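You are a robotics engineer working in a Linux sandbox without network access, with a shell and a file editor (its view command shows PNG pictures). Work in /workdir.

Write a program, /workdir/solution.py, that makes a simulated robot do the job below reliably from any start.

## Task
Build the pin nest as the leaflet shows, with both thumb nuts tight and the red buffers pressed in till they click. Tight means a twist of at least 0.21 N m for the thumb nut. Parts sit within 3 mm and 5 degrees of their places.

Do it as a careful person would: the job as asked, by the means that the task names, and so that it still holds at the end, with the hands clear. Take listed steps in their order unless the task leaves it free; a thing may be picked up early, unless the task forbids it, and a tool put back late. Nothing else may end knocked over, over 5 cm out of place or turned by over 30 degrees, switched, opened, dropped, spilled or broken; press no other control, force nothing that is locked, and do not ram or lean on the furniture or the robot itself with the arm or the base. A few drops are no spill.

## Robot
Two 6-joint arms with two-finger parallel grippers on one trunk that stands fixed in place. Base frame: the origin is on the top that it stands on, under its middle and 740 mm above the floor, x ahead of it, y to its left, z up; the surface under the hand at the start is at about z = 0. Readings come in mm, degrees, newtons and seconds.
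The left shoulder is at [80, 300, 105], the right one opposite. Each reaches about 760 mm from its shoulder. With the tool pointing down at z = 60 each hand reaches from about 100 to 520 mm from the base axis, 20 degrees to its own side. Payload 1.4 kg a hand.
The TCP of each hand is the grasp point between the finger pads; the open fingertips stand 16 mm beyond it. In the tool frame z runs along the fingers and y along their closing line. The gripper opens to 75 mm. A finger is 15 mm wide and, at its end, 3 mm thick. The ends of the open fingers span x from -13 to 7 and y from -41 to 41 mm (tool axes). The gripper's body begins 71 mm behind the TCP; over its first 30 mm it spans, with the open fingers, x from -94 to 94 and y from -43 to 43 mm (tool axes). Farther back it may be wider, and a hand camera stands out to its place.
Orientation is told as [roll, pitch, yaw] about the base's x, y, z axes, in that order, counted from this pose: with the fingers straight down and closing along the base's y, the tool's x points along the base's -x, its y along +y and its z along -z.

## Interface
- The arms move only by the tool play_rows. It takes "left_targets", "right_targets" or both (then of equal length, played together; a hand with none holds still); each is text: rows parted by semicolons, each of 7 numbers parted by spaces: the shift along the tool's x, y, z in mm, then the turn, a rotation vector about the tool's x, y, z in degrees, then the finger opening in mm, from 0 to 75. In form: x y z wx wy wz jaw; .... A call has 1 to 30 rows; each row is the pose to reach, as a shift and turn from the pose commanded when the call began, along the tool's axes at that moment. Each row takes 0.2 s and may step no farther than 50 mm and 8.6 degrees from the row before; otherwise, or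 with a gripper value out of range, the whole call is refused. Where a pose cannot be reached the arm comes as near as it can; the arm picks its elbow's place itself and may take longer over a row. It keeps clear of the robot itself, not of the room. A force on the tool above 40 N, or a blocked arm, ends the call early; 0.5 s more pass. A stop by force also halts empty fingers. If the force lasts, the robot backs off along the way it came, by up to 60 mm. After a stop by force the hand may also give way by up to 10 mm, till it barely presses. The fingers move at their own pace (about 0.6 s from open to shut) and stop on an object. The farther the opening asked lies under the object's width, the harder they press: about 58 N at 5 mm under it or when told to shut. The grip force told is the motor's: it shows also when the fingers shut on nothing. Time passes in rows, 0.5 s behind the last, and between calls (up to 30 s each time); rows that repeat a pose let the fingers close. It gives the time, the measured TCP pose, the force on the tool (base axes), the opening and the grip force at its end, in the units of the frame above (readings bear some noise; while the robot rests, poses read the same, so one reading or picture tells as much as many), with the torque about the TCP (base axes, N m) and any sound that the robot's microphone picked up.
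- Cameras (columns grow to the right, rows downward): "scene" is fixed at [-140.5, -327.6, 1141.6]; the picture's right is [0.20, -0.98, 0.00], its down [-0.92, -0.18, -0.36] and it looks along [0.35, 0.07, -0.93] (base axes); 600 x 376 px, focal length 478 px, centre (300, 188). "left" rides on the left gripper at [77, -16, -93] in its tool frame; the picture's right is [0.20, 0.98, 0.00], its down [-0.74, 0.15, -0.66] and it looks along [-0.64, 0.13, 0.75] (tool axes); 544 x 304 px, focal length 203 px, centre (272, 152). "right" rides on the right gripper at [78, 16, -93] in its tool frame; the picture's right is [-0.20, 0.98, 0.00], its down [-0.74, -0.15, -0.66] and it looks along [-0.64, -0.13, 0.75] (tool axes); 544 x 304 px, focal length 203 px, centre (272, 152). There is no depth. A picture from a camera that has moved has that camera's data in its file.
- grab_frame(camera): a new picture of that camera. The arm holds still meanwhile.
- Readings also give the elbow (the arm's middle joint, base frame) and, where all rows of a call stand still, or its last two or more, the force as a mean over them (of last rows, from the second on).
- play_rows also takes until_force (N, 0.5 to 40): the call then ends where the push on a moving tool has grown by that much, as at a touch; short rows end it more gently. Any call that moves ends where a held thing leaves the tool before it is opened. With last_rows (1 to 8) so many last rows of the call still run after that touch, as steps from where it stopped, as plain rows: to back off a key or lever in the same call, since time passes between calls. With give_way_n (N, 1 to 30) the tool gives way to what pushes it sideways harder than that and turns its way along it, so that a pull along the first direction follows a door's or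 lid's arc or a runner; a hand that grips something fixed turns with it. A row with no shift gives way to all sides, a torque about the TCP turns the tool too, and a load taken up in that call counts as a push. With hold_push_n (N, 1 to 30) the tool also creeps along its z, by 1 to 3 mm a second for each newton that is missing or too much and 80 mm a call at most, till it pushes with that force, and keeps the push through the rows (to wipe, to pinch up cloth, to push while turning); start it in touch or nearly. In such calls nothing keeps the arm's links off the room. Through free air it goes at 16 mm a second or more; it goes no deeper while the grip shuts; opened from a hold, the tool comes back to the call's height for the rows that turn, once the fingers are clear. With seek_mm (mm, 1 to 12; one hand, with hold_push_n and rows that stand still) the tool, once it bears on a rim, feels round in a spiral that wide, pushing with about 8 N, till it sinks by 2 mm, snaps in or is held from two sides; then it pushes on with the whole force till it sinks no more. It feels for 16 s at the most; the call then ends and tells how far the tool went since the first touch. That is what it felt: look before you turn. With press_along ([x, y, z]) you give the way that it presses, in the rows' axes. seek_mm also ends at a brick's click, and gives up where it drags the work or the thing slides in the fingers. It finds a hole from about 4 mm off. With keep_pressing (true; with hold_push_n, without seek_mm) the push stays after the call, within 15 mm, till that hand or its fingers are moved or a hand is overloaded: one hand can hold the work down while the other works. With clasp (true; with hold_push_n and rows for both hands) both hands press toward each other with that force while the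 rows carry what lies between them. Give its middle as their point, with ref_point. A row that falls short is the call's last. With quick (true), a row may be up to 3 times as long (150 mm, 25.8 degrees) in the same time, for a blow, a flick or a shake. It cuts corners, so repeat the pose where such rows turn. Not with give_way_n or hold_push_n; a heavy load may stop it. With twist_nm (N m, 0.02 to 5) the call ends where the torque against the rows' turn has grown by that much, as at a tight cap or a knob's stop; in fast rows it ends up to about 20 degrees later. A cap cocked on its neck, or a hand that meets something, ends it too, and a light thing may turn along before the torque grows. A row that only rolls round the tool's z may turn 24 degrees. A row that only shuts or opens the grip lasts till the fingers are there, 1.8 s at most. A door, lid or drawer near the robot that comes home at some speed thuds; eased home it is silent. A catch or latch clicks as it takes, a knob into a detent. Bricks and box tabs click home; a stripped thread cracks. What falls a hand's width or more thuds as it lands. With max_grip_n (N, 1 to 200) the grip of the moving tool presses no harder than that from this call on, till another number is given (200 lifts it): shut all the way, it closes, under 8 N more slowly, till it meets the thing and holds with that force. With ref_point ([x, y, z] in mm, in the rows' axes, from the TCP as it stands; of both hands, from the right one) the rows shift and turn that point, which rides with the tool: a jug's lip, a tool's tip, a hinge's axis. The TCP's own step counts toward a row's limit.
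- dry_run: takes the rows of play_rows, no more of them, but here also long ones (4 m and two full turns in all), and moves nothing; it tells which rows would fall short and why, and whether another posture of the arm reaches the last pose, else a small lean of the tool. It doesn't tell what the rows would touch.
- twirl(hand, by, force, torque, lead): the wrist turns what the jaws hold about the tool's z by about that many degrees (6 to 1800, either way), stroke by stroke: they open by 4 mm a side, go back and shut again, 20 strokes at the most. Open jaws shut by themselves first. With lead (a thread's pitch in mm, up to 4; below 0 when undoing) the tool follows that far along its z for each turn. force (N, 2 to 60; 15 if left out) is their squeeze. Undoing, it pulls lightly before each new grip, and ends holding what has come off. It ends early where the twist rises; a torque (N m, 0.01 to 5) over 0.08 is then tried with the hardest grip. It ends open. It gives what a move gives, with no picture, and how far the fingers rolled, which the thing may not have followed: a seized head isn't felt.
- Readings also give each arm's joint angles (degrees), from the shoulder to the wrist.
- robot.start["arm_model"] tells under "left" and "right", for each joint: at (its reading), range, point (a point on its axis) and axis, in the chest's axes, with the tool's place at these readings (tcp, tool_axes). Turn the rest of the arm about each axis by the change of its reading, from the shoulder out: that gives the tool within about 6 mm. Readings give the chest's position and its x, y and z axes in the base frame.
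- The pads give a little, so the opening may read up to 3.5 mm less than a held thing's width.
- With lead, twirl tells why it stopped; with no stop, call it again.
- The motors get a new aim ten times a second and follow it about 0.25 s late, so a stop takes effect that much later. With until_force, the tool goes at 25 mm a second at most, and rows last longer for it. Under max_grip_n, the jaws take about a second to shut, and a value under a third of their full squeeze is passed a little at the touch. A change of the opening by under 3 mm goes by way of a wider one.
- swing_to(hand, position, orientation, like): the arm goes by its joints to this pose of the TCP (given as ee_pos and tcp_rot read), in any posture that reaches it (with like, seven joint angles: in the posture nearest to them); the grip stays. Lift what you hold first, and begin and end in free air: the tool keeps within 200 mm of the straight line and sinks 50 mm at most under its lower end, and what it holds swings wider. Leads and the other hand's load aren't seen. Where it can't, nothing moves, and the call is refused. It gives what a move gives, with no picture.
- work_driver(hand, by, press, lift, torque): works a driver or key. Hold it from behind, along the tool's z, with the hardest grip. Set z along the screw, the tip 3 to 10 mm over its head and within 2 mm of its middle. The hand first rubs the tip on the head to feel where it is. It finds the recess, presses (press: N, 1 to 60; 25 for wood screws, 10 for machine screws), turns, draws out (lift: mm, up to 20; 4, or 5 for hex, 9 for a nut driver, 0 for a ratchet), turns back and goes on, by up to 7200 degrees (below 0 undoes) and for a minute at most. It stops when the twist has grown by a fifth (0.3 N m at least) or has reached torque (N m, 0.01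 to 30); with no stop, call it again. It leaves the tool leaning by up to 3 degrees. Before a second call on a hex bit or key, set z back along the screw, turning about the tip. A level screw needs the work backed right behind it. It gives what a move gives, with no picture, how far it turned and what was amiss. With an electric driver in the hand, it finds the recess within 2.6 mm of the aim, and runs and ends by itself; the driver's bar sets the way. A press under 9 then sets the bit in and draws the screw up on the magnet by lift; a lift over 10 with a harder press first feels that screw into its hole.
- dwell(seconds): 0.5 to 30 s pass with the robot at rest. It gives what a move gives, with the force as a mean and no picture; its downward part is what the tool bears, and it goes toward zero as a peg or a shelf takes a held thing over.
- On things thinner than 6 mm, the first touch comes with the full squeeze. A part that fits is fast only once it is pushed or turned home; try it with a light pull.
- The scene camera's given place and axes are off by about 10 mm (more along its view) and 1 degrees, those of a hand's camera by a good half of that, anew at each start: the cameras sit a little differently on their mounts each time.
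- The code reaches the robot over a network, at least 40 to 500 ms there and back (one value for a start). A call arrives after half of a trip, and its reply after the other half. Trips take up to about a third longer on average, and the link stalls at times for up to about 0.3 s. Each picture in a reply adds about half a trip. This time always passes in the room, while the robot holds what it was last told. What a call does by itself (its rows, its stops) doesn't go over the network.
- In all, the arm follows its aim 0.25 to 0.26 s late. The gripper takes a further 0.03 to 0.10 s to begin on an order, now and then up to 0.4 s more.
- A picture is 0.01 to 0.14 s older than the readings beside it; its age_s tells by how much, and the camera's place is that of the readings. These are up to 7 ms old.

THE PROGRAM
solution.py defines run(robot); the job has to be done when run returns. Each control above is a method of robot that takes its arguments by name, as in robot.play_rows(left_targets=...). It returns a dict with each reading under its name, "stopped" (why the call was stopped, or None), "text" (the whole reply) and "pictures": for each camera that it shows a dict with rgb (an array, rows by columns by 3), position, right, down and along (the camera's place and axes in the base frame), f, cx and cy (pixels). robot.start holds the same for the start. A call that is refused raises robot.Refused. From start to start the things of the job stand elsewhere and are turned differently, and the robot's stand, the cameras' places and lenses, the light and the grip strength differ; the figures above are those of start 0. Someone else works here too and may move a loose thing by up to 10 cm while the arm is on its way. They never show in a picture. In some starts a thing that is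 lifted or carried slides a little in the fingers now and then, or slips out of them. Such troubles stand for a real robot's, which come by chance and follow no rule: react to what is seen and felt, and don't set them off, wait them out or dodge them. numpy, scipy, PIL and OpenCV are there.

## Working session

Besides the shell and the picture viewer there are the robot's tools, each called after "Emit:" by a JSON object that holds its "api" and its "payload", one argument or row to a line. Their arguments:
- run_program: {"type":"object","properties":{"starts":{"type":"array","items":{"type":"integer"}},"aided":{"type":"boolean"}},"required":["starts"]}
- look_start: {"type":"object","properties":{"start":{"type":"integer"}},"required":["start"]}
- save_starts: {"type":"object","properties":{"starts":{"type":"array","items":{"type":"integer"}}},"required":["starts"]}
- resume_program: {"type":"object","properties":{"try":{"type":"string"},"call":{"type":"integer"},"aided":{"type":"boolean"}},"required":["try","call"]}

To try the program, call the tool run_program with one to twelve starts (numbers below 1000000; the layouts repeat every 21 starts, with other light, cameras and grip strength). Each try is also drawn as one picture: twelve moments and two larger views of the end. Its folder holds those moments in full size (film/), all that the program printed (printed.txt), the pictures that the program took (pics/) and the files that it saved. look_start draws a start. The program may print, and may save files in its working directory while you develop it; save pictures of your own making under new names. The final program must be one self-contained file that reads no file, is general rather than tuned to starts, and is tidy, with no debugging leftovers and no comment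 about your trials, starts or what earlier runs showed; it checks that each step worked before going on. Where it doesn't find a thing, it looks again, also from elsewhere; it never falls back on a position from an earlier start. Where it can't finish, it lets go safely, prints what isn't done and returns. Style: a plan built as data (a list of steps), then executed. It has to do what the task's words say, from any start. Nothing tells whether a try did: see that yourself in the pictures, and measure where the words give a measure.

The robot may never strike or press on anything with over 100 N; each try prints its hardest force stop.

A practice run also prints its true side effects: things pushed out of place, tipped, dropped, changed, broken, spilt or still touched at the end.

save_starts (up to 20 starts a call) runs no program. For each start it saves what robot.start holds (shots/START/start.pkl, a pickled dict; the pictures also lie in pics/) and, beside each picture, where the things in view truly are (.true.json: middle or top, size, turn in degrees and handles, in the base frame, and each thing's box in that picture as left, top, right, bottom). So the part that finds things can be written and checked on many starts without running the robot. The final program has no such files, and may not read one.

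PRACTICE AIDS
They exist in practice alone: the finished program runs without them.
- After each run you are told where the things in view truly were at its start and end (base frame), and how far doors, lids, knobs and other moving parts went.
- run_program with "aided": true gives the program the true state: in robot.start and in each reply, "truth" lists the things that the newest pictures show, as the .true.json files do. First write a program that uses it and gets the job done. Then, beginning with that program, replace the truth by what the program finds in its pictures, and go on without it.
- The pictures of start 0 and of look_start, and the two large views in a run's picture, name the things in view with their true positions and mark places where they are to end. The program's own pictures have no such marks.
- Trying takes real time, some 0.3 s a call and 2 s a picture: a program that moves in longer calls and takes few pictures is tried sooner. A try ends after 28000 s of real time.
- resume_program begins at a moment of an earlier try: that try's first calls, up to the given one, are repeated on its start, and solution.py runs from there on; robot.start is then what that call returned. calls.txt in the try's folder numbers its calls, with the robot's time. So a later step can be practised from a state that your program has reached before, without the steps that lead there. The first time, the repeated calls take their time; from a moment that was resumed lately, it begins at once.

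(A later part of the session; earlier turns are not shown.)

```bash
cd /workdir && cat src/e_finding.py src/f_scene.py
```

```text
# ---------------------------------------------------------------- finding things

KEEPER_REST = 16.0
MOST_SLANT = 1.7
PLATES = {"base": BASE, "keeper": KEEPER, "holder": HOLDER}
ROUGH_VIEW_DOUBT = spread(12, 12, 8, 3, 3, 3)


class Grid:
    """Square cells over the part of the table that the hands can reach."""
    CORNER, SIZE = np.array([-120.0, -920.0]), np.array([800, 1840])

    def __init__(self, cell):
        self.cell = cell
        self.shape = tuple(self.SIZE // cell)
        self.points = self.place(np.stack(np.indices(self.shape), -1))

    def place(self, cells):
        flat = self.CORNER + np.asarray(cells) * self.cell
        return np.concatenate([flat, 0 * flat[..., :1]], -1)

    def cells(self, points):
        cells = ((points[..., :2] - self.CORNER) / self.cell + 0.5).astype(int).clip(0, np.array(self.shape) - 1)
        return cells[..., 0], cells[..., 1]

    def seen_by(self, picture, height):
        """A window of cells under a picture, the tint shown for each at this height, and where one is shown."""
        span = MOST_SLANT * picture.eye[2]
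        (x0, x1), (y0, y1) = self.cells(picture.eye + [[-span], [span]])
        window = np.s_[x0:x1 + 1, y0:y1 + 1]
        points = (self.points + height * UP)[window]
        pixels = picture.project(points).clip(-10, 1000)
        return window, sample(picture.tint, pixels), picture.shows(pixels) & (length((points - picture.eye)[..., :2]) < span)


COARSE, FINE = Grid(5), Grid(2)


def plate_guess(view, shape):
    """Where a plate's footprint best matches what is not wood in one view."""
    rest = KEEPER_REST * (shape is KEEPER)
    window, tint, shown = COARSE.seen_by(view, rest + shape.height / 2)
    likeness = (-0.8 - tint[..., 0]).clip(0, 0.5) * 2 if shape is KEEPER else unlike_wood(tint) * (tint[..., 0] > -1)
    evidence = np.zeros(COARSE.shape, np.float32)
    evidence[window] = shown * (2 * likeness - 1)
    patch = np.stack(np.indices((61, 61)) - 30, -1) * COARSE.cell
    best = (0, None)
    for yaw in range(-90, 90, 6):
        depth = shape.section.distance(*np.moveaxis(patch @ rot_z(yaw)[:2, :2], -1, 0))
        inner, outer = depth < -2, (depth > 5) & (depth < 20)
        match = cv2.filter2D(evidence, -1, (inner / inner.sum() - outer / outer.sum()) / 2, borderType=cv2.BORDER_CONSTANT)
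        if match.max() > best[0]:
            best = match.max(), pose(COARSE.place(np.unravel_index(match.argmax(), match.shape)) + rest * UP, rot_z(yaw))
    return best


def spot_plate(view, shape):
    """Find a plate in a view whose camera pose is only roughly known."""
    match, guess = plate_guess(view, shape)
    if match < 0.5:
        return None
    doubt = view.doubt_at(guess[:3, 3], ROUGH_VIEW_DOUBT) + spread(10, 10, 1, 0.1, 0.1, 5)
    fit = fit_outline([view], shape, guess, doubt, (10, 8, 6, 4, 3, 2, 2))
    return fit if fit.score > 0.62 and fit.seen > 0.5 else None


def find_keeper(views, others):
    """Look for the keeper wherever it has come to lie, level or not."""
    guesses = sorted(((*plate_guess(view, KEEPER), view) for view in views), key=lambda guess: -guess[0])[:3]
    tips = [np.eye(3), rot_x(11), rot_x(-11), rot_y(16), rot_y(-16)]
    fits = []
    for (match, guess, view), height, tip in itertools.product(guesses, (2, 18, 36, 58), tips):
        if match > 0.3:
            place = view.eye + (guess[:3, 3] - view.eye) * (view.eye[2] - height) / (view.eye[2] - KEEPER_REST)
            start = pose(place, guess[:3, :3] @ tip)
            fits.append(fit_outline([view], KEEPER, start, spread(10, 10, 10, 8, 8, 5), (10, 8, 6, 4, 3, 2, 2), others))
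    best = max(fits, key=lambda fit: fit.score * min(fit.seen, 0.5), default=None)
    if best is None or best.score < 0.55:
        return []
    place = fit_outline(near_views(views, best.pose[:3, 3], 4), KEEPER, best.pose, spread(4, 4, 4, 3, 3, 2), others=others).pose
    return [Thing("keeper", KEEPER, place)]


def turned_like(place, other, period):
    """The same pose of a symmetric plate, taken at the turn nearest to another one."""
    turn = heading(other[:, 0]) - heading(place[:, 0])
    return place @ pose(axes=rot_z(period * round(turn / period)))


def find_plates(views):
    """The plates that the views show, and the sightings that agree on them."""
    plates, sightings = {}, []
    for kind, shape in PLATES.items():
        fits = [(view, fit) for view in views if (fit := spot_plate(view, shape))]
        if not fits:
            continue
        groups = [[pair for pair in fits if length((pair[1].pose - fit.pose)[:3, 3]) < 70] for _, fit in fits]
        group = max(groups, key=lambda group: sum(fit.score - 0.5 for _, fit in group))
        plates[kind] = Thing(kind, shape, max((fit for _, fit in group), key=lambda fit: fit.score * fit.seen).pose)
        for view, fit in group:
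            place = turned_like(fit.pose, plates[kind].pose, 90 if shape is HOLDER else 180)
            sightings.append(view.sighting(plates[kind], fit._replace(pose=place)))
    return plates, sightings


def sightings_of(things, views, others, slack):
    """Sightings of known things in views whose poses are good to about `slack` times the usual doubt."""
    found = []
    for view, thing in itertools.product(views, things):
        rest = [other for other in others if other is not thing]
        if length(thing.place - view.eye) > 700 or view.outline(thing.shape, thing.pose, rest)[3] < 0.35:
            continue
        reaches = (6, 4, 3, 2, 2) if slack > 1 else (3, 2, 2)
        fit = fit_outline([view], thing.shape, thing.pose, view.doubt_at(thing.place) * (2 * slack) ** 2, reaches, rest)
        if fit.score > 0.55:
            found.append(view.sighting(thing, fit))
    return found


def resting(shape, lean):
    """The pose of a part that leans by this much, touches the table and has its middle over the origin."""
    centred = pose(axes=rot_y(lean)) @ pose((0, 0, -shape.height / 2))
    return raised(centred, -out_of(centred, shape.skin)[:, 2].min())


def ramp(values, none, full):
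    return np.clip((values - none) / (full - none), 0, 1)


Kind = namedtuple("Kind", "shape colour colour_heights leans")
KINDS = {
    "brass pin": Kind(PIN, lambda t: ramp(t[..., 0], 1.3, 1.7) * ramp(t[..., 1], -0.12, -0.05),
                      (30, 40, 50), (0, 99)),
    "steel pin": Kind(PIN, lambda t: ramp(t[..., 0], 0.95, 0.65) * ramp(t[..., 0], -0.7, -0.3),
                      (45, 58, 68), (0, 99)),
    "sleeve": Kind(SLEEVE, lambda t: ramp(t[..., 0], 0.8, 0.5) * ramp(t[..., 2], -0.5, -0.1),
                   (12,), (0, 90)),
    "nut": Kind(NUT, lambda t: ramp(t[..., 0], 0.9, 0.6) * ramp(t[..., 2], 0.1, -0.25),
                (14,), (0, 180, 90)),
    "buffer": Kind(BUFFER, lambda t: ramp(t[..., 0], 0.8, 1.2) * ramp(t[..., 1], -0.12, -0.25),
                   (20, 26), (0, 94, 180)),
}


def robot_parts():
    feet = [pose(arm_foot(side) * [1, 1, 0]) for side in SIDES.values()]
    return ([Thing("mounting plate", MOUNTING_PLATE, foot) for foot in feet]
            + [Thing("arm", ARM_FOOT, foot) for foot in feet] + [Thing("mast", MAST, pose())])


def floor_under(points, things):
    """Height of the table, or of a plate among the things, under each point."""
    floor = np.zeros(points.shape[:-1])
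    for thing in things:
        if thing.shape in (BASE, HOLDER, MOUNTING_PLATE, KEEPER):
            x, y, _ = np.moveaxis(into(thing.pose, points), -1, 0)
            on_it = thing.shape.footprint.distance(x, y) < 0
            floor[on_it] = np.maximum(floor[on_it], thing.place[2] + thing.shape.height)
    return floor


def fused(views, feature, heights):
    """Mean over the views of a feature of the tint that they show for each cell, and how many show it."""
    total, count = np.zeros(FINE.shape), np.zeros(FINE.shape)
    for view in views:
        window, tint, shown = FINE.seen_by(view, heights)
        total[window] += feature(tint) * shown
        count[window] += shown
    return total / np.maximum(count, 1), count


def blurred(cells, radius):
    return cv2.GaussianBlur(cells.astype(np.float32), (0, 0), radius / FINE.cell)


def near_views(views, point, most=7):
    steep = [view for view in views if length((point - view.eye)[:2]) < MOST_SLANT * view.eye[2]]
    inside = [view for view in steep if np.all(np.abs(view.project(point) - view.centre) < view.centre + 40)]
    return sorted(inside, key=lambda view: length(view.eye - point) + 200 * (not view.shows(view.project(point))))[:most]


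def upper_mean(scores):
    """Mean of the better part of the scores along the first axis, as some views may be blocked."""
    ranked = -np.sort(-scores, 0)
    weights = np.isfinite(ranked) * np.exp(-np.arange(len(ranked)) / 3).reshape(-1, *[1] * (ranked.ndim - 1))
    return np.nansum(ranked * weights, 0) / (weights.sum(0) + 0.1)


def sweep(views, shape, rests, points, most):
    """The best poses of a shape, tried in each of its resting poses at each of the points."""
    scores, postures = np.zeros(len(points)), np.zeros(len(points), int)
    tiles = points[:, :2] // 80 @ [1000, 1]
    for tile in np.unique(tiles):
        members = np.flatnonzero(tiles == tile)
        centre = points[members].mean(0)
        chosen = near_views(views, centre, 7 if len(rests) == 1 else 4)
        if chosen:
            tried = upper_mean(np.array([[view.shifted_scores(shape, pose(centre) @ rest, points[members] - centre)
                                          for rest in rests] for view in chosen]))
            scores[members], postures[members] = tried.max(0), tried.argmax(0)
    found = []
    while len(found) < most and scores.max(initial=0) > 0.25:
        best = scores.argmax()
        found.append(pose(points[best]) @ rests[postures[best]])
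        scores[length(points - points[best]) < 0.7 * shape.radius] = 0
    return found


def resting_doubt(place, shift):
    """Covariance for a part that rests on something and may be `shift` off."""
    if abs(place[2, 2]) > 0.95:
        return spread(shift, shift, 0.7, 0.3, 0.3, 0.3)
    return spread(shift, shift, 1.2, 2, 2, 8)


def colour_match(view, kind, place):
    """How much of the part's surface has its colour in a view."""
    shape = kind.shape
    radii = 0.7 * np.interp(kind.colour_heights, shape.profile[:, 1], shape.profile[:, 0])
    spots = np.vstack([ring_points((0, 0, z), radius, 9)[:, :3] for z, radius in zip(kind.colour_heights, radii)])
    pixels = view.project(out_of(place, spots))
    shown = view.shows(pixels)
    return kind.colour(sample(view.tint, pixels[None])[0])[shown].mean() if shown.any() else 0.0


def wood_around(view, shape, place):
    """How much of the ground round a part is bare table in a view."""
    pixels = view.project(ring_points(out_of(place, shape.height / 2 * UP) * [1, 1, 0], shape.radius + 8, 6)[:, :3])
    return np.mean(1 - unlike_wood(sample(view.tint, pixels[None])))


def judge(views, kind, place, others):
    """How surely the views show a part at this pose, from 0 to 1."""
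    on_table = floor_under(place[:3, 3][None], others)[0] == 0
    scores = [np.nan]
    for view in views:
        fit = fit_outline([view], kind.shape, place, view.doubt_at(place[:3, 3]), (2, 2), others)
        if fit.seen > 0.45:
            ground = ramp(wood_around(view, kind.shape, place), -0.25, 0.25) if on_table else 0.9
            scores.append(fit.score * ground * ramp(colour_match(view, kind, fit.pose), 0.05, 0.6))
    return float(upper_mean(np.array(scores)))


def find_parts(views, wanted, known, region=True):
    """Look for loose parts in the views: `wanted` tells how many of each kind, `known` what else is there."""
    floor = floor_under(FINE.points, known)
    foreign, count = fused(views, unlike_wood, 12)
    in_reach = np.min([length(FINE.points - arm_foot(side)) for side in SIDES.values()], 0) < 640
    vacant = region & in_reach & (count > 0) & ((blurred(foreign, 20) < 0.7) | (floor > 0))
    vacant[::2, ::2] = vacant[1::2, 1::2] = False
    found = []
    for turn, (name, kind) in itertools.product(range(3), KINDS.items()):
        number = wanted[name] - sum(thing.kind == name for thing in found)
        if number <= 0 or turn >= len(kind.leans):
            continue
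        others, on_its_side = [*known, *found], kind.leans[turn] % 180 > 0
        rests = [pose(axes=rot_z(yaw)) @ resting(kind.shape, kind.leans[turn]) for yaw in range(0, 360, 12 if on_its_side else 360)]
        heights = [kind.shape.radius] if on_its_side else kind.colour_heights
        coloured = blurred(np.mean([fused(views, kind.colour, floor[..., None] + z)[0] for z in heights], 0), 4)
        cells = vacant & (coloured > (0.45 if on_its_side else 0.25))
        points = FINE.points[cells] + floor[cells, None] * UP
        for other in others:
            points = points[other.distance(points + 9 * UP) > 0.45 * kind.shape.radius]
        candidates = []
        for guess in sweep(views, kind.shape, rests, points, number + 10):
            chosen = near_views(views, guess[:3, 3])
            place = fit_outline(chosen, kind.shape, guess, resting_doubt(guess, 3), (3, 3, 2, 2), others).pose
            candidates.append((judge(chosen, kind, place, others), Thing(name, kind.shape, place)))
        for sureness, thing in sorted(candidates, key=lambda candidate: -candidate[0]):
            if number and sureness > 0.55 and all(other.distance(thing.middle) > 4 for other in found):
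                found.append(thing)
                number -= 1
    return found


# ---------------------------------------------------------------- what is known of the room

LEAFLET_SLOPE = 1.75


class Trouble(Exception):
    """A step did not work; `place` tells where to look, if that is not at the hand."""

    def __init__(self, text, place=None):
        super().__init__(text)
        self.place = place


class Stopped(Trouble):
    """The robot ended a move by itself."""


def shape_of(kind):
    return KEEPER if kind == "keeper" else KINDS[kind].shape


class Scene:
    """The things on the table, and a height map of whatever else stands there."""

    def __init__(self, models):
        self.models, self.things, self.sightings = models, robot_parts(), []
        self.base, self.fitted, self.last_seen, self.setbacks = None, {}, {}, 0
        self.clutter, self.surveyed = np.zeros(FINE.shape), np.zeros(FINE.shape, bool)

    def named(self, *kinds):
        return [thing for thing in self.things if thing.kind in kinds]

    def loose(self, *kinds):
        return [thing for thing in self.named(*kinds) if thing not in self.fitted.values()]

    def place_of(self, seat):
        return self.base.pose @ pose((*seat.spot, seat.rest))

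    def missing(self):
        """How many parts of each kind are not accounted for."""
        return Counter(seat.kind for seat in SEATS) - Counter(thing.kind for thing in self.things)

    def besides(self, *left_out):
        return [thing for thing in self.things if thing not in left_out]

    def calibrate(self, views):
        """Find the plates in the views and calibrate the arms on them; tells whether that worked."""
        plates, sightings = find_plates(views)
        if "base" not in plates or {sighting.view.model for sighting in sightings} != set(self.models):
            return False
        for slack in (3, 1, 0):
            adjust(self.models, sightings)
            for view in views:
                view.camera = nudged(view.model.camera(view.joints), view.error)
            if slack:
                sightings = sightings_of(plates.values(), views, self.things, slack)
        self.base = base = plates["base"]
        self.things += plates.values()
        ways = [base.pose, base.pose @ pose(axes=rot_z(180))]
        base.pose = max(ways, key=lambda way: sum(fit_outline([s.view], BASE, way, s.view.doubt_at(base.place), (2, 2)).score
                                                  for s in sightings if s.thing is base))
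        self.things += [Thing("stud", STUD, base.pose @ pose((*place, BASE.height))) for place in STUD_PLACES]
        if "keeper" in plates:
            self.things.append(Thing("plate rest", PLATE_REST, raised(plates["keeper"].pose, -KEEPER_REST)))
        self.sightings = sightings_of(plates.values(), views, self.things, 1)
        adjust(self.models, self.sightings)
        return True

    def forget(self, thing):
        self.things.remove(thing)
        self.fitted = {seat: other for seat, other in self.fitted.items() if other is not thing}
        self.last_seen[thing.kind] = thing.middle

    def seen_again(self, thing, views):
        """The pose in which the views show a known thing, or None if they show that it has gone."""
        chosen, others = near_views(views, thing.place), self.besides(thing)
        chosen = [view for view in chosen if view.outline(thing.shape, thing.pose, others)[3] > 0.45]
        if len(chosen) < 2:
            return thing.pose
        fit = fit_outline(chosen, thing.shape, thing.pose, resting_doubt(thing.pose, 3), others=others)
        if thing.kind in KINDS:
            sureness = judge(chosen, KINDS[thing.kind], fit.pose, others)
        else:
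            sureness = max(fit_outline([view], thing.shape, fit.pose, view.doubt_at(thing.place), (3, 2, 2), others).score
                           for view in chosen)
        print("   check", thing.kind, thing.middle, len(chosen), "%.2f" % sureness, step_between(thing.pose, fit.pose)[:3])  #D
        moved = length(step_between(thing.pose, fit.pose)[:2]) > 6
        return None if sureness < 0.45 + 0.15 * moved else fit.pose if moved else thing.pose

    def follow_base(self, views):
        """If the base has been pushed, take note of that for all that is on it."""
        found = None if self.seen_again(self.base, views) is self.base.pose else find_plates(views)[0].get("base")
        if found and length(found.place - self.base.place) < 130:
            move = turned_like(found.pose, self.base.pose, 180) @ inverse(self.base.pose)
            for thing in (self.base, *self.named("stud"), *self.fitted.values()):
                thing.pose = move @ thing.pose

    def find_in_seats(self, views):
        """Look for missing parts in the holes and on the studs, where they may have fallen."""
        for seat, name in itertools.product(SEATS, KINDS):
            if name in self.missing() and shape_of(name) is shape_of(seat.kind) and seat not in self.fitted:
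                places = [raised(self.place_of(seat), height) for height in np.arange(0, seat.caught - seat.rest + 1, 2.5)]
                scores = [judge(near_views(views, place[:3, 3]), KINDS[name], place, self.things) for place in places]
                if max(scores) > 0.6:
                    self.things.append(Thing(name, shape_of(name), places[np.argmax(scores)]))

    def note_seated(self):
        """Count the loose parts that sit in a seat of their kind as fitted."""
        for seat in SEATS:
            for thing in self.loose(seat.kind):
                offset = into(self.place_of(seat), thing.place)
                slack = {NUT: 10, BUFFER: 7.5}.get(thing.shape, 2.8)
                if seat not in self.fitted and length(offset[:2]) < 2.5 and abs(offset[2]) < slack and lean_of(thing.pose) < 2.5:
                    self.fitted[seat] = thing

    def take_stock(self, views, region=True):
        """Check the parts that may have moved, forget those that have gone, and look for all that are missing."""
        for thing in self.loose(*KINDS, "keeper") + [self.fitted[seat] for seat in NUT_SEATS + BUFFER_SEATS if seat in self.fitted]:
            if (place := thing.pose if thing.fastened else self.seen_again(thing, views)) is None:
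                self.forget(thing)
            else:
                thing.pose = place
        if "keeper" in self.missing():
            self.things += find_keeper(views, self.things)
        self.find_in_seats(views)
        self.things += find_parts(views, self.missing(), self.things, region)
        self.note_seated()

    def map_clutter(self, views):
        """Give a height to all that is neither table nor a known thing.

        What is small is taken as low and what is large as high; on the far side, that is a leaflet leaning back.
        """
        foreign, count = fused(views, unlike_wood, 12)
        self.surveyed = count > 0
        taken = (foreign > 0.75) & self.surveyed
        for thing in self.things:
            level = FINE.points + thing.middle[2] * UP * (thing.shape.height < 100) + UP
            taken &= thing.distance(level) > 14
        taken = cv2.morphologyEx(taken.astype(np.uint8), cv2.MORPH_OPEN, np.ones((4, 4), np.uint8))
        taken = cv2.morphologyEx(taken, cv2.MORPH_CLOSE, np.ones((9, 9), np.uint8))
        depth = cv2.distanceTransform(taken, cv2.DIST_L2, 5) * FINE.cell
        labels = cv2.connectedComponents(taken)[1]
        large = np.isin(labels, labels[depth > 62])
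        boards = np.maximum.accumulate(large & (FINE.points[..., 0] > 420))
        heights = np.where(large, np.clip(2.9 * depth - 18, 0, 130), 30.0 * taken)
        heights[boards] = (LEAFLET_SLOPE * FINE.cell * np.cumsum(boards, 0))[boards]
        self.clutter = cv2.dilate(heights, np.ones((4, 4), np.uint8))

    def clearance(self, points, ignore=()):
        """The least distance of the points from the things and the clutter, up to 25 mm."""
        heights = self.clutter[FINE.cells(points)]
        least = np.min(np.where(heights > 0, points[:, 2] - heights, 25), initial=25)
        low, high = points.min(0), points.max(0)
        for thing in self.besides(*ignore):
            middle, span = thing.middle, thing.shape.reach + 25
            if np.all(middle > low - span) and np.all(middle < high + span):
                near = points[np.abs(points - middle).max(1) < span]
                least = np.min(thing.distance(near), initial=least)
        return float(least)

    def free_spots(self, radius, ignore=()):
        """Places on the table with bare wood all round them."""
        spots = np.array(list(itertools.product(range(130, 440, 25), range(-650, 651, 25), [0.0])))
        patch = table_shifts(radius, 12) + 5 * UP
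        return [spot for spot in spots if self.surveyed[FINE.cells(spot + patch)].all() and self.clearance(spot + patch, ignore) > 8]
```

```bash
cd /workdir && cat src/a_geometry.py src/b_shapes.py src/c_vision.py
```

```text
"""Build the pin nest: seven pins, two sleeves, the keeper, two thumb nuts and two buffers.

Lengths are in mm and angles in degrees. A pose is a 4x4 matrix; a step is six numbers,
a shift and a rotation vector, both along the base axes.
"""
import itertools
from collections import Counter, namedtuple
from contextlib import suppress
from functools import cache, cached_property

import cv2
import numpy as np
from scipy.sparse.csgraph import shortest_path
from scipy.spatial.transform import Rotation

DEG = np.pi / 180
UP = np.array([0.0, 0.0, 1.0])


# ---------------------------------------------------------------- poses

def rot_x(angle):
    c, s = np.cos(angle * DEG), np.sin(angle * DEG)
    return np.array([[1, 0, 0], [0, c, -s], [0, s, c]])


def rot_y(angle):
    c, s = np.cos(angle * DEG), np.sin(angle * DEG)
    return np.array([[c, 0, s], [0, 1, 0], [-s, 0, c]])


def rot_z(angle):
    c, s = np.cos(angle * DEG), np.sin(angle * DEG)
    return np.array([[c, -s, 0], [s, c, 0], [0, 0, 1]])


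def rot_vector(vector):
    return cv2.Rodrigues(np.asarray(vector, float) * DEG)[0]


def pose(place=(0, 0, 0), axes=np.eye(3)):
    result = np.eye(4)
    result[:3, :3], result[:3, 3] = axes, place
    return result


def inverse(frame):
    return pose(-frame[:3, 3] @ frame[:3, :3], frame[:3, :3].T)


def out_of(frame, points):
    return np.asarray(points) @ frame[:3, :3].T + frame[:3, 3]


def into(frame, points):
    return (points - frame[:3, 3]) @ frame[:3, :3]


def nudged(frame, step):
    return pose(frame[:3, 3] + step[:3], rot_vector(step[3:]) @ frame[:3, :3])


def raised(frame, height):
    return pose(frame[:3, 3] + height * UP, frame[:3, :3])


def step_between(start, end):
    turn = Rotation.from_matrix(end[:3, :3] @ start[:3, :3].T).as_rotvec(degrees=True)
    return np.r_[end[:3, 3] - start[:3, 3], turn]


def lever(arm):
    """Matrix that turns a step of a body into the step of a point of it at `arm`."""
    x, y, z = arm * DEG
    result = np.eye(6)
    result[:3, 3:] = [[0, z, -y], [-z, 0, x], [y, -x, 0]]
    return result


def spread(*deviations):
    return np.diag(np.square(np.array(deviations, float)))


def length(vectors):
    return np.sqrt(np.sum(np.square(vectors), axis=-1))


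def unit(vectors):
    return vectors / (length(vectors)[..., None] + 1e-9)


def heading(vector):
    return np.arctan2(vector[1], vector[0]) / DEG


def lean_of(frame):
    return np.arccos(np.clip(frame[2, 2], -1, 1)) / DEG


# ---------------------------------------------------------------- arm kinematics

SIDES = {"left": 1, "right": -1}
JOINT_MIN = np.array([-148.0, -88, 2, -88, 2, -118])
JOINT_MAX = np.array([173.0, 118, 175, 88, 178, 118])
FINGERS_DOWN = np.diag([-1.0, 1, -1])
UPPER_ARM, FOREARM, WRIST_LINK = 264.0, np.array([245.0, 0, 60]), 74.0
WRIST_TO_TCP = np.array([-44, 0, -166.3])


def arm_foot(side):
    return np.array([60.0, 300 * side, 105])


def arm_chain(side, joints):
    """Tool pose, and the shoulder, elbow and two wrist points."""
    axes = rot_z(-side * joints[0])
    shoulder = arm_foot(side) + 20 * axes[:, 0]
    axes = axes @ rot_y(joints[1])
    elbow = shoulder + UPPER_ARM * axes[:, 2]
    axes = axes @ rot_y(joints[2] - 90)
    wrist = elbow + axes @ FOREARM
    axes = axes @ rot_y(joints[3] - 90)
    knuckle = wrist - WRIST_LINK * axes[:, 2]
    axes = axes @ rot_x(side * (joints[4] - 90)) @ rot_z(side * joints[5])
    return pose(knuckle + axes @ WRIST_TO_TCP, axes @ FINGERS_DOWN), np.array([shoulder, elbow, wrist, knuckle])


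def tool_at(side, joints):
    return arm_chain(side, joints)[0]


def joints_for(side, tool):
    """Joint angles for a tool pose, elbow up; NaN where it is out of reach."""
    axes = tool[:3, :3] @ FINGERS_DOWN
    knuckle = tool[:3, 3] - axes @ WRIST_TO_TCP - arm_foot(side)
    swing = heading(knuckle)
    local = rot_z(-swing) @ axes
    sway = np.arcsin(np.clip(-local[1, 2], -1, 1)) / DEG
    pitch = np.arctan2(local[0, 2], local[2, 2])
    roll = np.arctan2(local[1, 0], local[1, 1]) / DEG
    out = np.hypot(knuckle[0], knuckle[1]) - 20 + WRIST_LINK * np.sin(pitch)
    up = knuckle[2] + WRIST_LINK * np.cos(pitch)
    forearm = length(FOREARM)
    cosine = (out ** 2 + up ** 2 - UPPER_ARM ** 2 - forearm ** 2) / (2 * UPPER_ARM * forearm)
    if abs(cosine) > 0.97:
        return np.full(6, np.nan)
    bend = np.arccos(cosine)
    shoulder = (np.arctan2(out, up) - np.arctan2(forearm * np.sin(bend), UPPER_ARM + forearm * cosine)) / DEG
    elbow = (bend + np.arctan2(FOREARM[2], FOREARM[0])) / DEG
    return np.array([-side * swing, shoulder, elbow, pitch / DEG + 180 - shoulder - elbow, 90 + side * sway, side * roll])


def joint_room(joints):
    """How far the tightest joint is from its limit."""
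    return float(np.nan_to_num(np.minimum(joints - JOINT_MIN, JOINT_MAX - joints), nan=-99).min())


def weight_torques(side, joints):
    """Rough torque of the arm's own weight on each joint, in N m."""
    tool, (shoulder, elbow, wrist, knuckle) = arm_chain(side, joints)
    centres = np.array([(shoulder + elbow) / 2, (elbow + wrist) / 2, knuckle, knuckle + 70 * tool[:3, 2]])
    weights = np.array([12.7, 9.8, 8.3, 7.4]) / 1000
    ahead = rot_z(-side * joints[0])[:, 0]
    pitches = [weights[k:] @ (centres[k:] - pivot) @ ahead for k, pivot in enumerate((shoulder, elbow, wrist))]
    sway = weights[3] * 70 * np.sin((90 - joints[4]) * DEG)
    return np.array([0, *pitches, sway, 0])


def tool_pose(place, yaw=0.0, tilt=0.0):
    """Fingers down, then tilted forward about their closing line."""
    return pose(place, rot_z(yaw) @ rot_y(-tilt) @ FINGERS_DOWN)


def yaw_of(tool):
    return heading(tool[:3, 1]) - 90


def tool_reading(reply, name):
    axes = Rotation.from_euler("xyz", reply[name + "_tcp_rot"], degrees=True).as_matrix()
    return pose(reply[name + "_ee_pos"], axes @ FINGERS_DOWN)


def camera_reading(frame):
    u, _, v = np.linalg.svd(np.array([frame["right"], frame["down"], frame["along"]]).T)
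    return pose(frame["position"], u @ v)


# ---------------------------------------------------------------- shapes

def line_points(start, end, spacing):
    """Points along a line, each followed by its direction."""
    start, end = np.array(start, float), np.array(end, float)
    count = max(int(length(end - start) / spacing), 1)
    points = start + np.outer((np.arange(count) + 0.5) / count, end - start)
    return np.hstack([points, np.tile(unit(end - start), (count, 1))])


def ring_points(centre, radius, spacing):
    count = max(int(2 * np.pi * radius / spacing), 12)
    angles = np.arange(count) * 2 * np.pi / count
    c, s, zero = np.cos(angles), np.sin(angles), np.zeros(count)
    return np.stack([radius * c, radius * s, zero, -s, c, zero], 1) + [*centre, 0, 0, 0]


class Section:
    """Signed distance to a flat figure: a polygon with round holes."""
    CELL, BORDER = 0.25, 30

    def __init__(self, polygon, holes=()):
        polygon = np.array(polygon, float)
        self.corner = polygon.min(0) - self.BORDER
        columns, rows = ((polygon.max(0) + self.BORDER - self.corner) / self.CELL).astype(int)
        solid = np.zeros((rows, columns), np.uint8)
        cv2.fillPoly(solid, [np.int32((polygon - self.corner) / self.CELL)], 1)
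        for x, y, radius in holes:
            cv2.circle(solid, np.int32(([x, y] - self.corner) / self.CELL).tolist(), int(radius / self.CELL), 0, -1)
        outside, inside = (cv2.distanceTransform(side, cv2.DIST_L2, 5) for side in (1 - solid, solid))
        self.table = (outside - inside) * self.CELL

    def distance(self, x, y):
        columns = ((x - self.corner[0]) / self.CELL).astype(int).clip(0, self.table.shape[1] - 1)
        rows = ((y - self.corner[1]) / self.CELL).astype(int).clip(0, self.table.shape[0] - 1)
        return self.table[rows, columns]


class Turned:
    """A solid of revolution about z; `profile` runs upward as (radius, z), `rings` are its visible creases."""

    def __init__(self, profile, rings, spacing=2.0):
        self.profile, self.spacing = np.array(profile, float), spacing
        self.section = Section(np.vstack([self.profile, self.profile[::-1] * [-1, 1]]))
        self.rings = np.vstack([ring_points((0, 0, z), radius, spacing) for radius, z in rings])
        self.radius, self.height = self.profile.max(0)
        self.reach = length(self.profile - [0, self.height / 2]).max() + self.height / 2
        self.skin = np.vstack([ring_points((0, 0, z), radius, 9)[:, :3] for radius, z in profile])

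    def distance(self, points):
        return self.section.distance(np.hypot(points[..., 0], points[..., 1]), points[..., 2])

    def edges(self, eye):
        found = [self.rings]
        away, bearing = np.hypot(eye[0], eye[1]) + 1e-6, np.arctan2(eye[1], eye[0])
        for (r0, z0), (r1, z1) in zip(self.profile, self.profile[1:]):
            cosine = (r0 + (r1 - r0) / (z1 - z0) * (eye[2] - z0)) / away if z1 > z0 + 1.5 else 1
            if abs(cosine) < 0.95:
                for angle in bearing + np.arccos(cosine) * np.array([-1, 1]):
                    c, s = np.cos(angle), np.sin(angle)
                    found.append(line_points((r0 * c, r0 * s, z0), (r1 * c, r1 * s, z1), self.spacing))
        return np.vstack(found)


class Plate:
    """A flat plate on z = 0 with an anticlockwise outline and holes given as (x, y, radius)."""

    def __init__(self, outline, holes, height, spacing=4.0):
        self.outline, self.holes, self.height = np.array(outline, float), np.array(holes, float), height
        self.section, self.footprint = Section(outline, holes), Section(outline)
        self.reach = length(self.outline).max() + height / 2
        sides = zip(self.outline, np.roll(self.outline, -1, 0))
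        self.foot = np.vstack([line_points((*a, 0), (*b, 0), spacing) for a, b in sides if length(b - a) > 12])
        rims = [ring_points((x, y, height), radius, spacing) for x, y, radius in holes]
        self.face = np.vstack([self.foot + [0, 0, height, 0, 0, 0], *rims])
        self.skin = (self.face[::3, :3] * [1, 1, 0])

    def distance(self, points):
        above = np.abs(points[..., 2] - self.height / 2) - self.height / 2
        return np.maximum(self.section.distance(points[..., 0], points[..., 1]), above)

    def edges(self, eye):
        sight = unit(eye - self.foot[:, :3])
        facing = sight[:, 0] * self.foot[:, 4] - sight[:, 1] * self.foot[:, 3]
        return np.vstack([self.face, self.foot[facing > 0.3][::2]])


def mirrored(quarter):
    """A whole outline from its corners in the first quadrant."""
    half = [*quarter, *[(-x, y) for x, y in quarter[::-1]]]
    return [*half, *[(-x, -y) for x, y in half]]


def chamfered(half_x, half_y, cut):
    return mirrored([(half_x, half_y - cut), (half_x - cut, half_y)])


PITCH, STUD_OUT = 41.5, 95.0
PIN_PLACES = [(0.0, 0.0)] + [(PITCH * np.sin(a * DEG), PITCH * np.cos(a * DEG)) for a in range(0, 360, 60)]
STUD_PLACES = [(0.0, -STUD_OUT), (0.0, STUD_OUT)]
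BUFFER_PLACES = [(-47.0, -94.0), (-47.0, 94.0)]

# Where a part goes on the base: the heights at which its foot meets its hole or stud, is surely caught by it, and rests.
Seat = namedtuple("Seat", "kind spot entry caught rest")
PIN_SEATS = [Seat("steel pin" if any(spot) else "brass pin", spot, 18, 15.5, 6) for spot in PIN_PLACES]
SLEEVE_SEATS = [Seat("sleeve", spot, 48, 45.5, 18) for spot in STUD_PLACES]
KEEPER_SEAT = Seat("keeper", (0.0, 0.0), 62, 34, 30)
NUT_SEATS = [Seat("nut", spot, 48, 46.8, 38) for spot in STUD_PLACES]
BUFFER_SEATS = [Seat("buffer", spot, 18, 15.5, 8) for spot in BUFFER_PLACES]
SEATS = [*PIN_SEATS, *SLEEVE_SEATS, KEEPER_SEAT, *NUT_SEATS, *BUFFER_SEATS]

BASE = Plate(chamfered(63, 112, 5), [(*p, 6.4) for p in PIN_PLACES] + [(*p, 3.9) for p in BUFFER_PLACES], 18)
HOLDER = Plate(chamfered(82, 82, 5), [(0, 0, 6.4)] + [(x, y, 6.4) for x, y in mirrored([(54, 54)])], 18)
KEEPER = Plate(mirrored([(58, 41.8), (17, 68.2), (17, 111)]),
               [(*p, 14.0) for p in PIN_PLACES] + [(*p, 4.2) for p in STUD_PLACES], 8)
STUD = Turned([(3.3, 0), (3.3, 30)], [(3.2, 30)])
PIN = Turned([(5.8, 0), (5.8, 12), (17.7, 12), (17.7, 23.7), (13.8, 23.7), (13.8, 46.3), (5.0, 70)],
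             [(5.8, 0), (17.7, 12), (17.6, 23.2), (5.4, 70), (2.7, 70)], 2.5)
SLEEVE = Turned([(9.9, 0), (9.9, 12)], [(9.9, 0), (9.9, 12), (4.0, 12)])
NUT = Turned([(6, 0), (6, 4.6), (13.7, 4.6), (13.7, 14.3)], [(13.7, 4.6), (13.7, 14.3), (3.8, 14.3)])
BUFFER = Turned([(4.1, 0), (4.1, 11), (9.1, 11), (7.8, 27.8)], [(4.1, 0), (9.1, 11), (7.8, 27.8)])

PLATE_REST = Plate(chamfered(40, 55, 1), [], 15)
MOUNTING_PLATE = Plate(chamfered(37, 101, 3), [], 20)
ARM_FOOT = Turned([(48, 0), (48, 150)], [(48, 0)])
MAST = Turned([(54, 0), (54, 70), (45, 70), (45, 400)], [(54, 0)])

# The outline of the right hand's fingers as its camera sees them: corners for shut jaws, and the edges between them.
FINGER_CORNERS = np.array([
    [6.7, -2.6, 14.4], [6.5, -7.6, -12.3], [5.9, -23.6, -48.5], [4.9, -24.8, -68.0], [5.3, -0.4, 15.4],
    [-7.0, 0.0, 13.2], [-52.8, -2.9, -38.0], [5.9, 2.5, 15.3], [6.5, 7.1, -12.5], [6.1, 24.8, -54.2],
    [6.4, 24.6, -62.0], [-30.0, 24.1, -62.3], [6.1, 0.0, 14.7], [-4.5, -0.8, 15.3], [-53.3, 2.2, -37.6]])
FINGER_EDGES = [(0, 1), (1, 2), (2, 3), (5, 4), (6, 5), (8, 7), (9, 8), (10, 9), (11, 10), (13, 14)]


def finger_corners(side, jaw):
    corners = FINGER_CORNERS + np.outer([-1] * 7 + [1] * 8, [0, jaw / 2, 0])
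    return corners * [1, -side, 1]


class Fingers:
    """The finger outline as a shape; its edges all run with the dark side on the same hand."""
    reach = 0

    def __init__(self, side, jaw):
        corners = finger_corners(side, jaw)
        pairs = [pair[::-side] for pair in FINGER_EDGES]
        self.outline = np.vstack([line_points(*np.linspace(corners[a], corners[b], 11)[[1, -2]], 2) for a, b in pairs])

    def edges(self, eye):
        return self.outline


class Thing:
    """Something in the room: what it is, its shape and where it is believed to be."""

    def __init__(self, kind, shape, place):
        self.kind, self.shape, self.pose = kind, shape, place
        self.misses, self.fastened = 0, False

    @property
    def place(self):
        return self.pose[:3, 3]

    @property
    def middle(self):
        return out_of(self.pose, [0, 0, self.shape.height / 2])

    def distance(self, points):
        return self.shape.distance(into(self.pose, points))


# ---------------------------------------------------------------- pictures and outline fitting

RAY_STEPS = np.array([1.5, 3, 5, 8, 11, 15, 20, 25, 31, 38, 45, 53, 62, 72, 85, 100, 115, 130, 150, 170, 190])[:, None, None]
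Fit = namedtuple("Fit", "pose information score seen")


def sample(image, pixels):
    return cv2.remap(image, pixels.astype(np.float32), None, cv2.INTER_LINEAR, borderMode=cv2.BORDER_REPLICATE)


def tint_of(rgb):
    """Warmth, greenness and lightness of each pixel, such that the wooden table reads 1, 0, 0."""
    red, green, blue = np.moveaxis(np.log(cv2.GaussianBlur(rgb.astype(np.float32), (0, 0), 0.7) + 6), 2, 0)
    tint = np.stack([red - blue, green - (red + blue) / 2, (red + green + blue) / 3], -1)
    woody = tint[(np.abs(tint[..., 0] - 0.55) < 0.27) & (np.abs(tint[..., 1] - 0.05) < 0.1) & (tint[..., 2] > 4)]
    wood = np.median(woody, 0) if len(woody) > 4000 else (0.5, 0.05, 4.75)
    tint[..., 0] /= wood[0]
    tint[..., 1] -= wood[1] * tint[..., 0]
    tint[..., 2] -= wood[2]
    return tint


def unlike_wood(tint):
    warmth, green = tint[..., 0], tint[..., 1]
    return np.maximum(np.maximum((0.85 - warmth) / 0.3, (warmth - 1.5) / 0.5), np.abs(green) / 0.08 - 1).clip(0, 1)


class Picture:
    """A camera picture with the pose of its camera and a mask of what the gripper leaves free."""

    def __init__(self, rgb, focal, camera, dark_inside=False):
        self.rgb, self.focal, self.camera, self.dark_inside = rgb, focal, camera, dark_inside
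        self.centre = (np.array(rgb.shape[1::-1]) - 1) / 2
        smooth = cv2.GaussianBlur(16 * np.sqrt(rgb.astype(np.float32)), (0, 0), 0.7)
        self.slopes = [cv2.Sobel(smooth, cv2.CV_32F, *order) / 8 for order in ((1, 0), (0, 1))]
        self.free = np.zeros(rgb.shape[:2], np.uint8)
        self.free[2:-2, 2:-2] = 1
        self.tint = tint_of(rgb)

    @property
    def eye(self):
        return self.camera[:3, 3]

    def project(self, points):
        local = into(self.camera, points)
        return local[..., :2] / np.maximum(local[..., 2:], 1e-3) * self.focal + self.centre

    def shows(self, pixels):
        rows, columns = self.free.shape
        pixels = (pixels + 0.5).clip(0, [columns - 1, rows - 1]).astype(int)
        return self.free[pixels[..., 1], pixels[..., 0]] > 0

    def mask_gripper(self, side, tool, jaw):
        corners = self.project(out_of(tool, finger_corners(side, jaw))).astype(np.int32)
        rows, columns = self.free.shape
        body = np.array([[88, 304], [88, 262], [165, 236], [465, 236], [465, 304]], np.int32)
        if side > 0:
            body[:, 0] = columns - 1 - body[:, 0]
        covered = np.zeros_like(self.free)
        for polygon in (body, corners[[0, 1, 2, 3, 6, 5, 4]], corners[[7, 8, 9, 10, 11, 14, 13, 12]]):
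            cv2.fillPoly(covered, [polygon], 1)
        for base, far in (corners[[3, 6]], corners[[11, 14]]):
            cv2.fillConvexPoly(covered, np.array([base, far, (far[0], rows), (base[0], rows)], np.int32), 1)
        self.free &= 1 - cv2.dilate(covered, np.ones((5, 5), np.uint8))

    def contour(self, shape, place):
        """The edge points of a shape that face the camera, with their pixels and normals."""
        eye = into(place, self.eye)
        edges = shape.edges(eye)
        if shape.reach:
            rays = edges[:, :3] + RAY_STEPS[:16] * unit(eye - edges[:, :3])
            edges = edges[shape.distance(rays).min(0) > -0.6]
        points = out_of(place, edges[:, :3])
        pixels = self.project(points)
        along = unit(self.project(points + 0.1 * edges[:, 3:] @ place[:3, :3].T) - pixels)
        return points, pixels, along[:, ::-1] * [1, -1]

    def outline(self, shape, place, others=()):
        """The part of a contour that nothing covers, and its share of the whole."""
        points, pixels, normals = self.contour(shape, place)
        clear = self.shows(pixels)
        sight = unit(self.eye - place[:3, 3])
        rays = points + np.minimum(RAY_STEPS, length(self.eye - points)[:, None]) * unit(self.eye - points)
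        for other in others if clear.any() else ():
            offset = other.middle - place[:3, 3]
            if length(offset - np.clip(offset @ sight, 0, RAY_STEPS.max()) * sight) < shape.reach + other.shape.reach:
                clear &= other.distance(rays).min(0) > 0.5
        return points[clear], pixels[clear], normals[clear], clear.mean()

    @cached_property
    def line_maps(self):
        """For eight directions, how clearly an edge runs that way near each pixel; -1 where nothing is shown."""
        along = [length(self.slopes[0] * np.cos(a) + self.slopes[1] * np.sin(a)) for a in np.arange(8) * np.pi / 8]
        clarity = [np.clip((along[k] - 0.7 * along[k - 4] - 1) / 6, 0, 1) for k in range(8)]
        cross = cv2.getStructuringElement(cv2.MORPH_CROSS, (3, 3))
        return np.int8([np.where(self.free, 100 * cv2.dilate(one.astype(np.float32), cross), -1) for one in clarity])

    def shifted_scores(self, shape, place, shifts):
        """How much of a contour lies on edges for each shift of it; NaN where too little is shown."""
        points, _, normals = self.contour(shape, place)
        keep = slice(None, None, max(len(points) // 60, 1))
        directions = np.round(np.arctan2(normals[keep, 1], normals[keep, 0]) * 8 / np.pi).astype(int) % 8
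        pixels = (self.project(points[keep] + shifts[:, None]) + 0.5).clip(0, 2 * self.centre).astype(int)
        values = self.line_maps[directions, pixels[..., 1], pixels[..., 0]]
        shown = (values >= 0).sum(1)
        return np.where(shown > 0.55 * len(directions), values.clip(0).sum(1) / (100 * shown + 300), np.nan)

    def edge_strength(self, pixels, normals):
        """Change of colour across each of the given lines, for pixels of shape (lines, samples, 2)."""
        across = sum(sample(self.slopes[k], pixels) * normals[:, k, None, None] for k in (0, 1))
        return -across.sum(2) / np.sqrt(3) if self.dark_inside else length(across)

    def nearest_edges(self, pixels, normals, reach):
        """Offset along each normal to the most likely edge, and that edge's strength."""
        offsets = np.arange(-reach - 0.5, reach + 0.6, 0.5)
        strength = self.edge_strength(pixels[:, None] + normals[:, None] * offsets[:, None], normals)
        before, here, after = strength[:, :-2], strength[:, 1:-1], strength[:, 2:]
        peaks = np.where((here > before) & (here >= after), np.maximum(here, 0), 0)
        best = (np.sqrt(peaks) * np.exp(-0.5 * (offsets[1:-1] / reach) ** 2)).argmax(1)
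        a, b, c, peak = (values[np.arange(len(best)), best] for values in (before, here, after, peaks))
        return offsets[best + 1] + 0.25 * ((a - c) / np.minimum(a - 2 * b + c, -1e-6)).clip(-1, 1), peak

    def sensitivity(self, points, normals, origin):
        """How far each edge point moves along its normal for a step of its shape about `origin`."""
        local = into(self.camera, points)
        depth = local[:, 2:]
        pull = np.hstack([normals, -np.sum(normals * local[:, :2], 1, keepdims=True) / depth]) * self.focal / depth
        pull = pull @ self.camera[:3, :3].T
        return np.hstack([pull, np.cross(points - origin, pull) * DEG])


def fit_outline(pictures, shape, guess, doubt, reaches=(4, 3, 2, 2), others=(), start=None):
    """Move a shape from `guess` (covariance `doubt`) till its outline lies on the edges in the pictures."""
    place, prior = guess if start is None else start, np.linalg.inv(doubt)
    for reach in reaches:
        rows, shares = [], []
        for picture in pictures:
            points, pixels, normals, share = picture.outline(shape, place, others)
            shares.append(share)
            if len(points) > 5:
                offsets, strength = picture.nearest_edges(pixels, normals, reach)
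                rows.append(np.c_[picture.sensitivity(points, normals, place[:3, 3]), offsets, strength])
        if not rows:
            return Fit(guess, np.zeros((6, 6)), 0.0, 0.0)
        rows = np.vstack(rows)
        slopes, offsets, trust = rows[:, :6], rows[:, 6], np.clip((rows[:, 7] - 1.5) / 7, 0, 1)
        step, astray = np.zeros(6), step_between(guess, place)
        for tolerance in np.array([1, 0.5, 0.3, 0.25]) * reach:
            weights = trust / (1 + ((offsets - slopes @ step) / tolerance) ** 2) / (0.4 * reach) ** 2
            information = slopes.T @ (slopes * weights[:, None])
            step = np.linalg.solve(information + prior, slopes.T @ (weights * offsets) - prior @ astray)
        place = nudged(place, step)
    score = np.mean(trust * np.exp(-0.5 * ((offsets - slopes @ step) / 0.8) ** 2))
    return Fit(place, information, float(score), float(max(shares)))


def table_shifts(reach, spacing):
    line = np.arange(-reach, reach + 0.01, spacing)
    shifts = np.stack(np.meshgrid(line, line, [0.0]), -1).reshape(-1, 3)
    return shifts[length(shifts) <= reach + 0.01]
```

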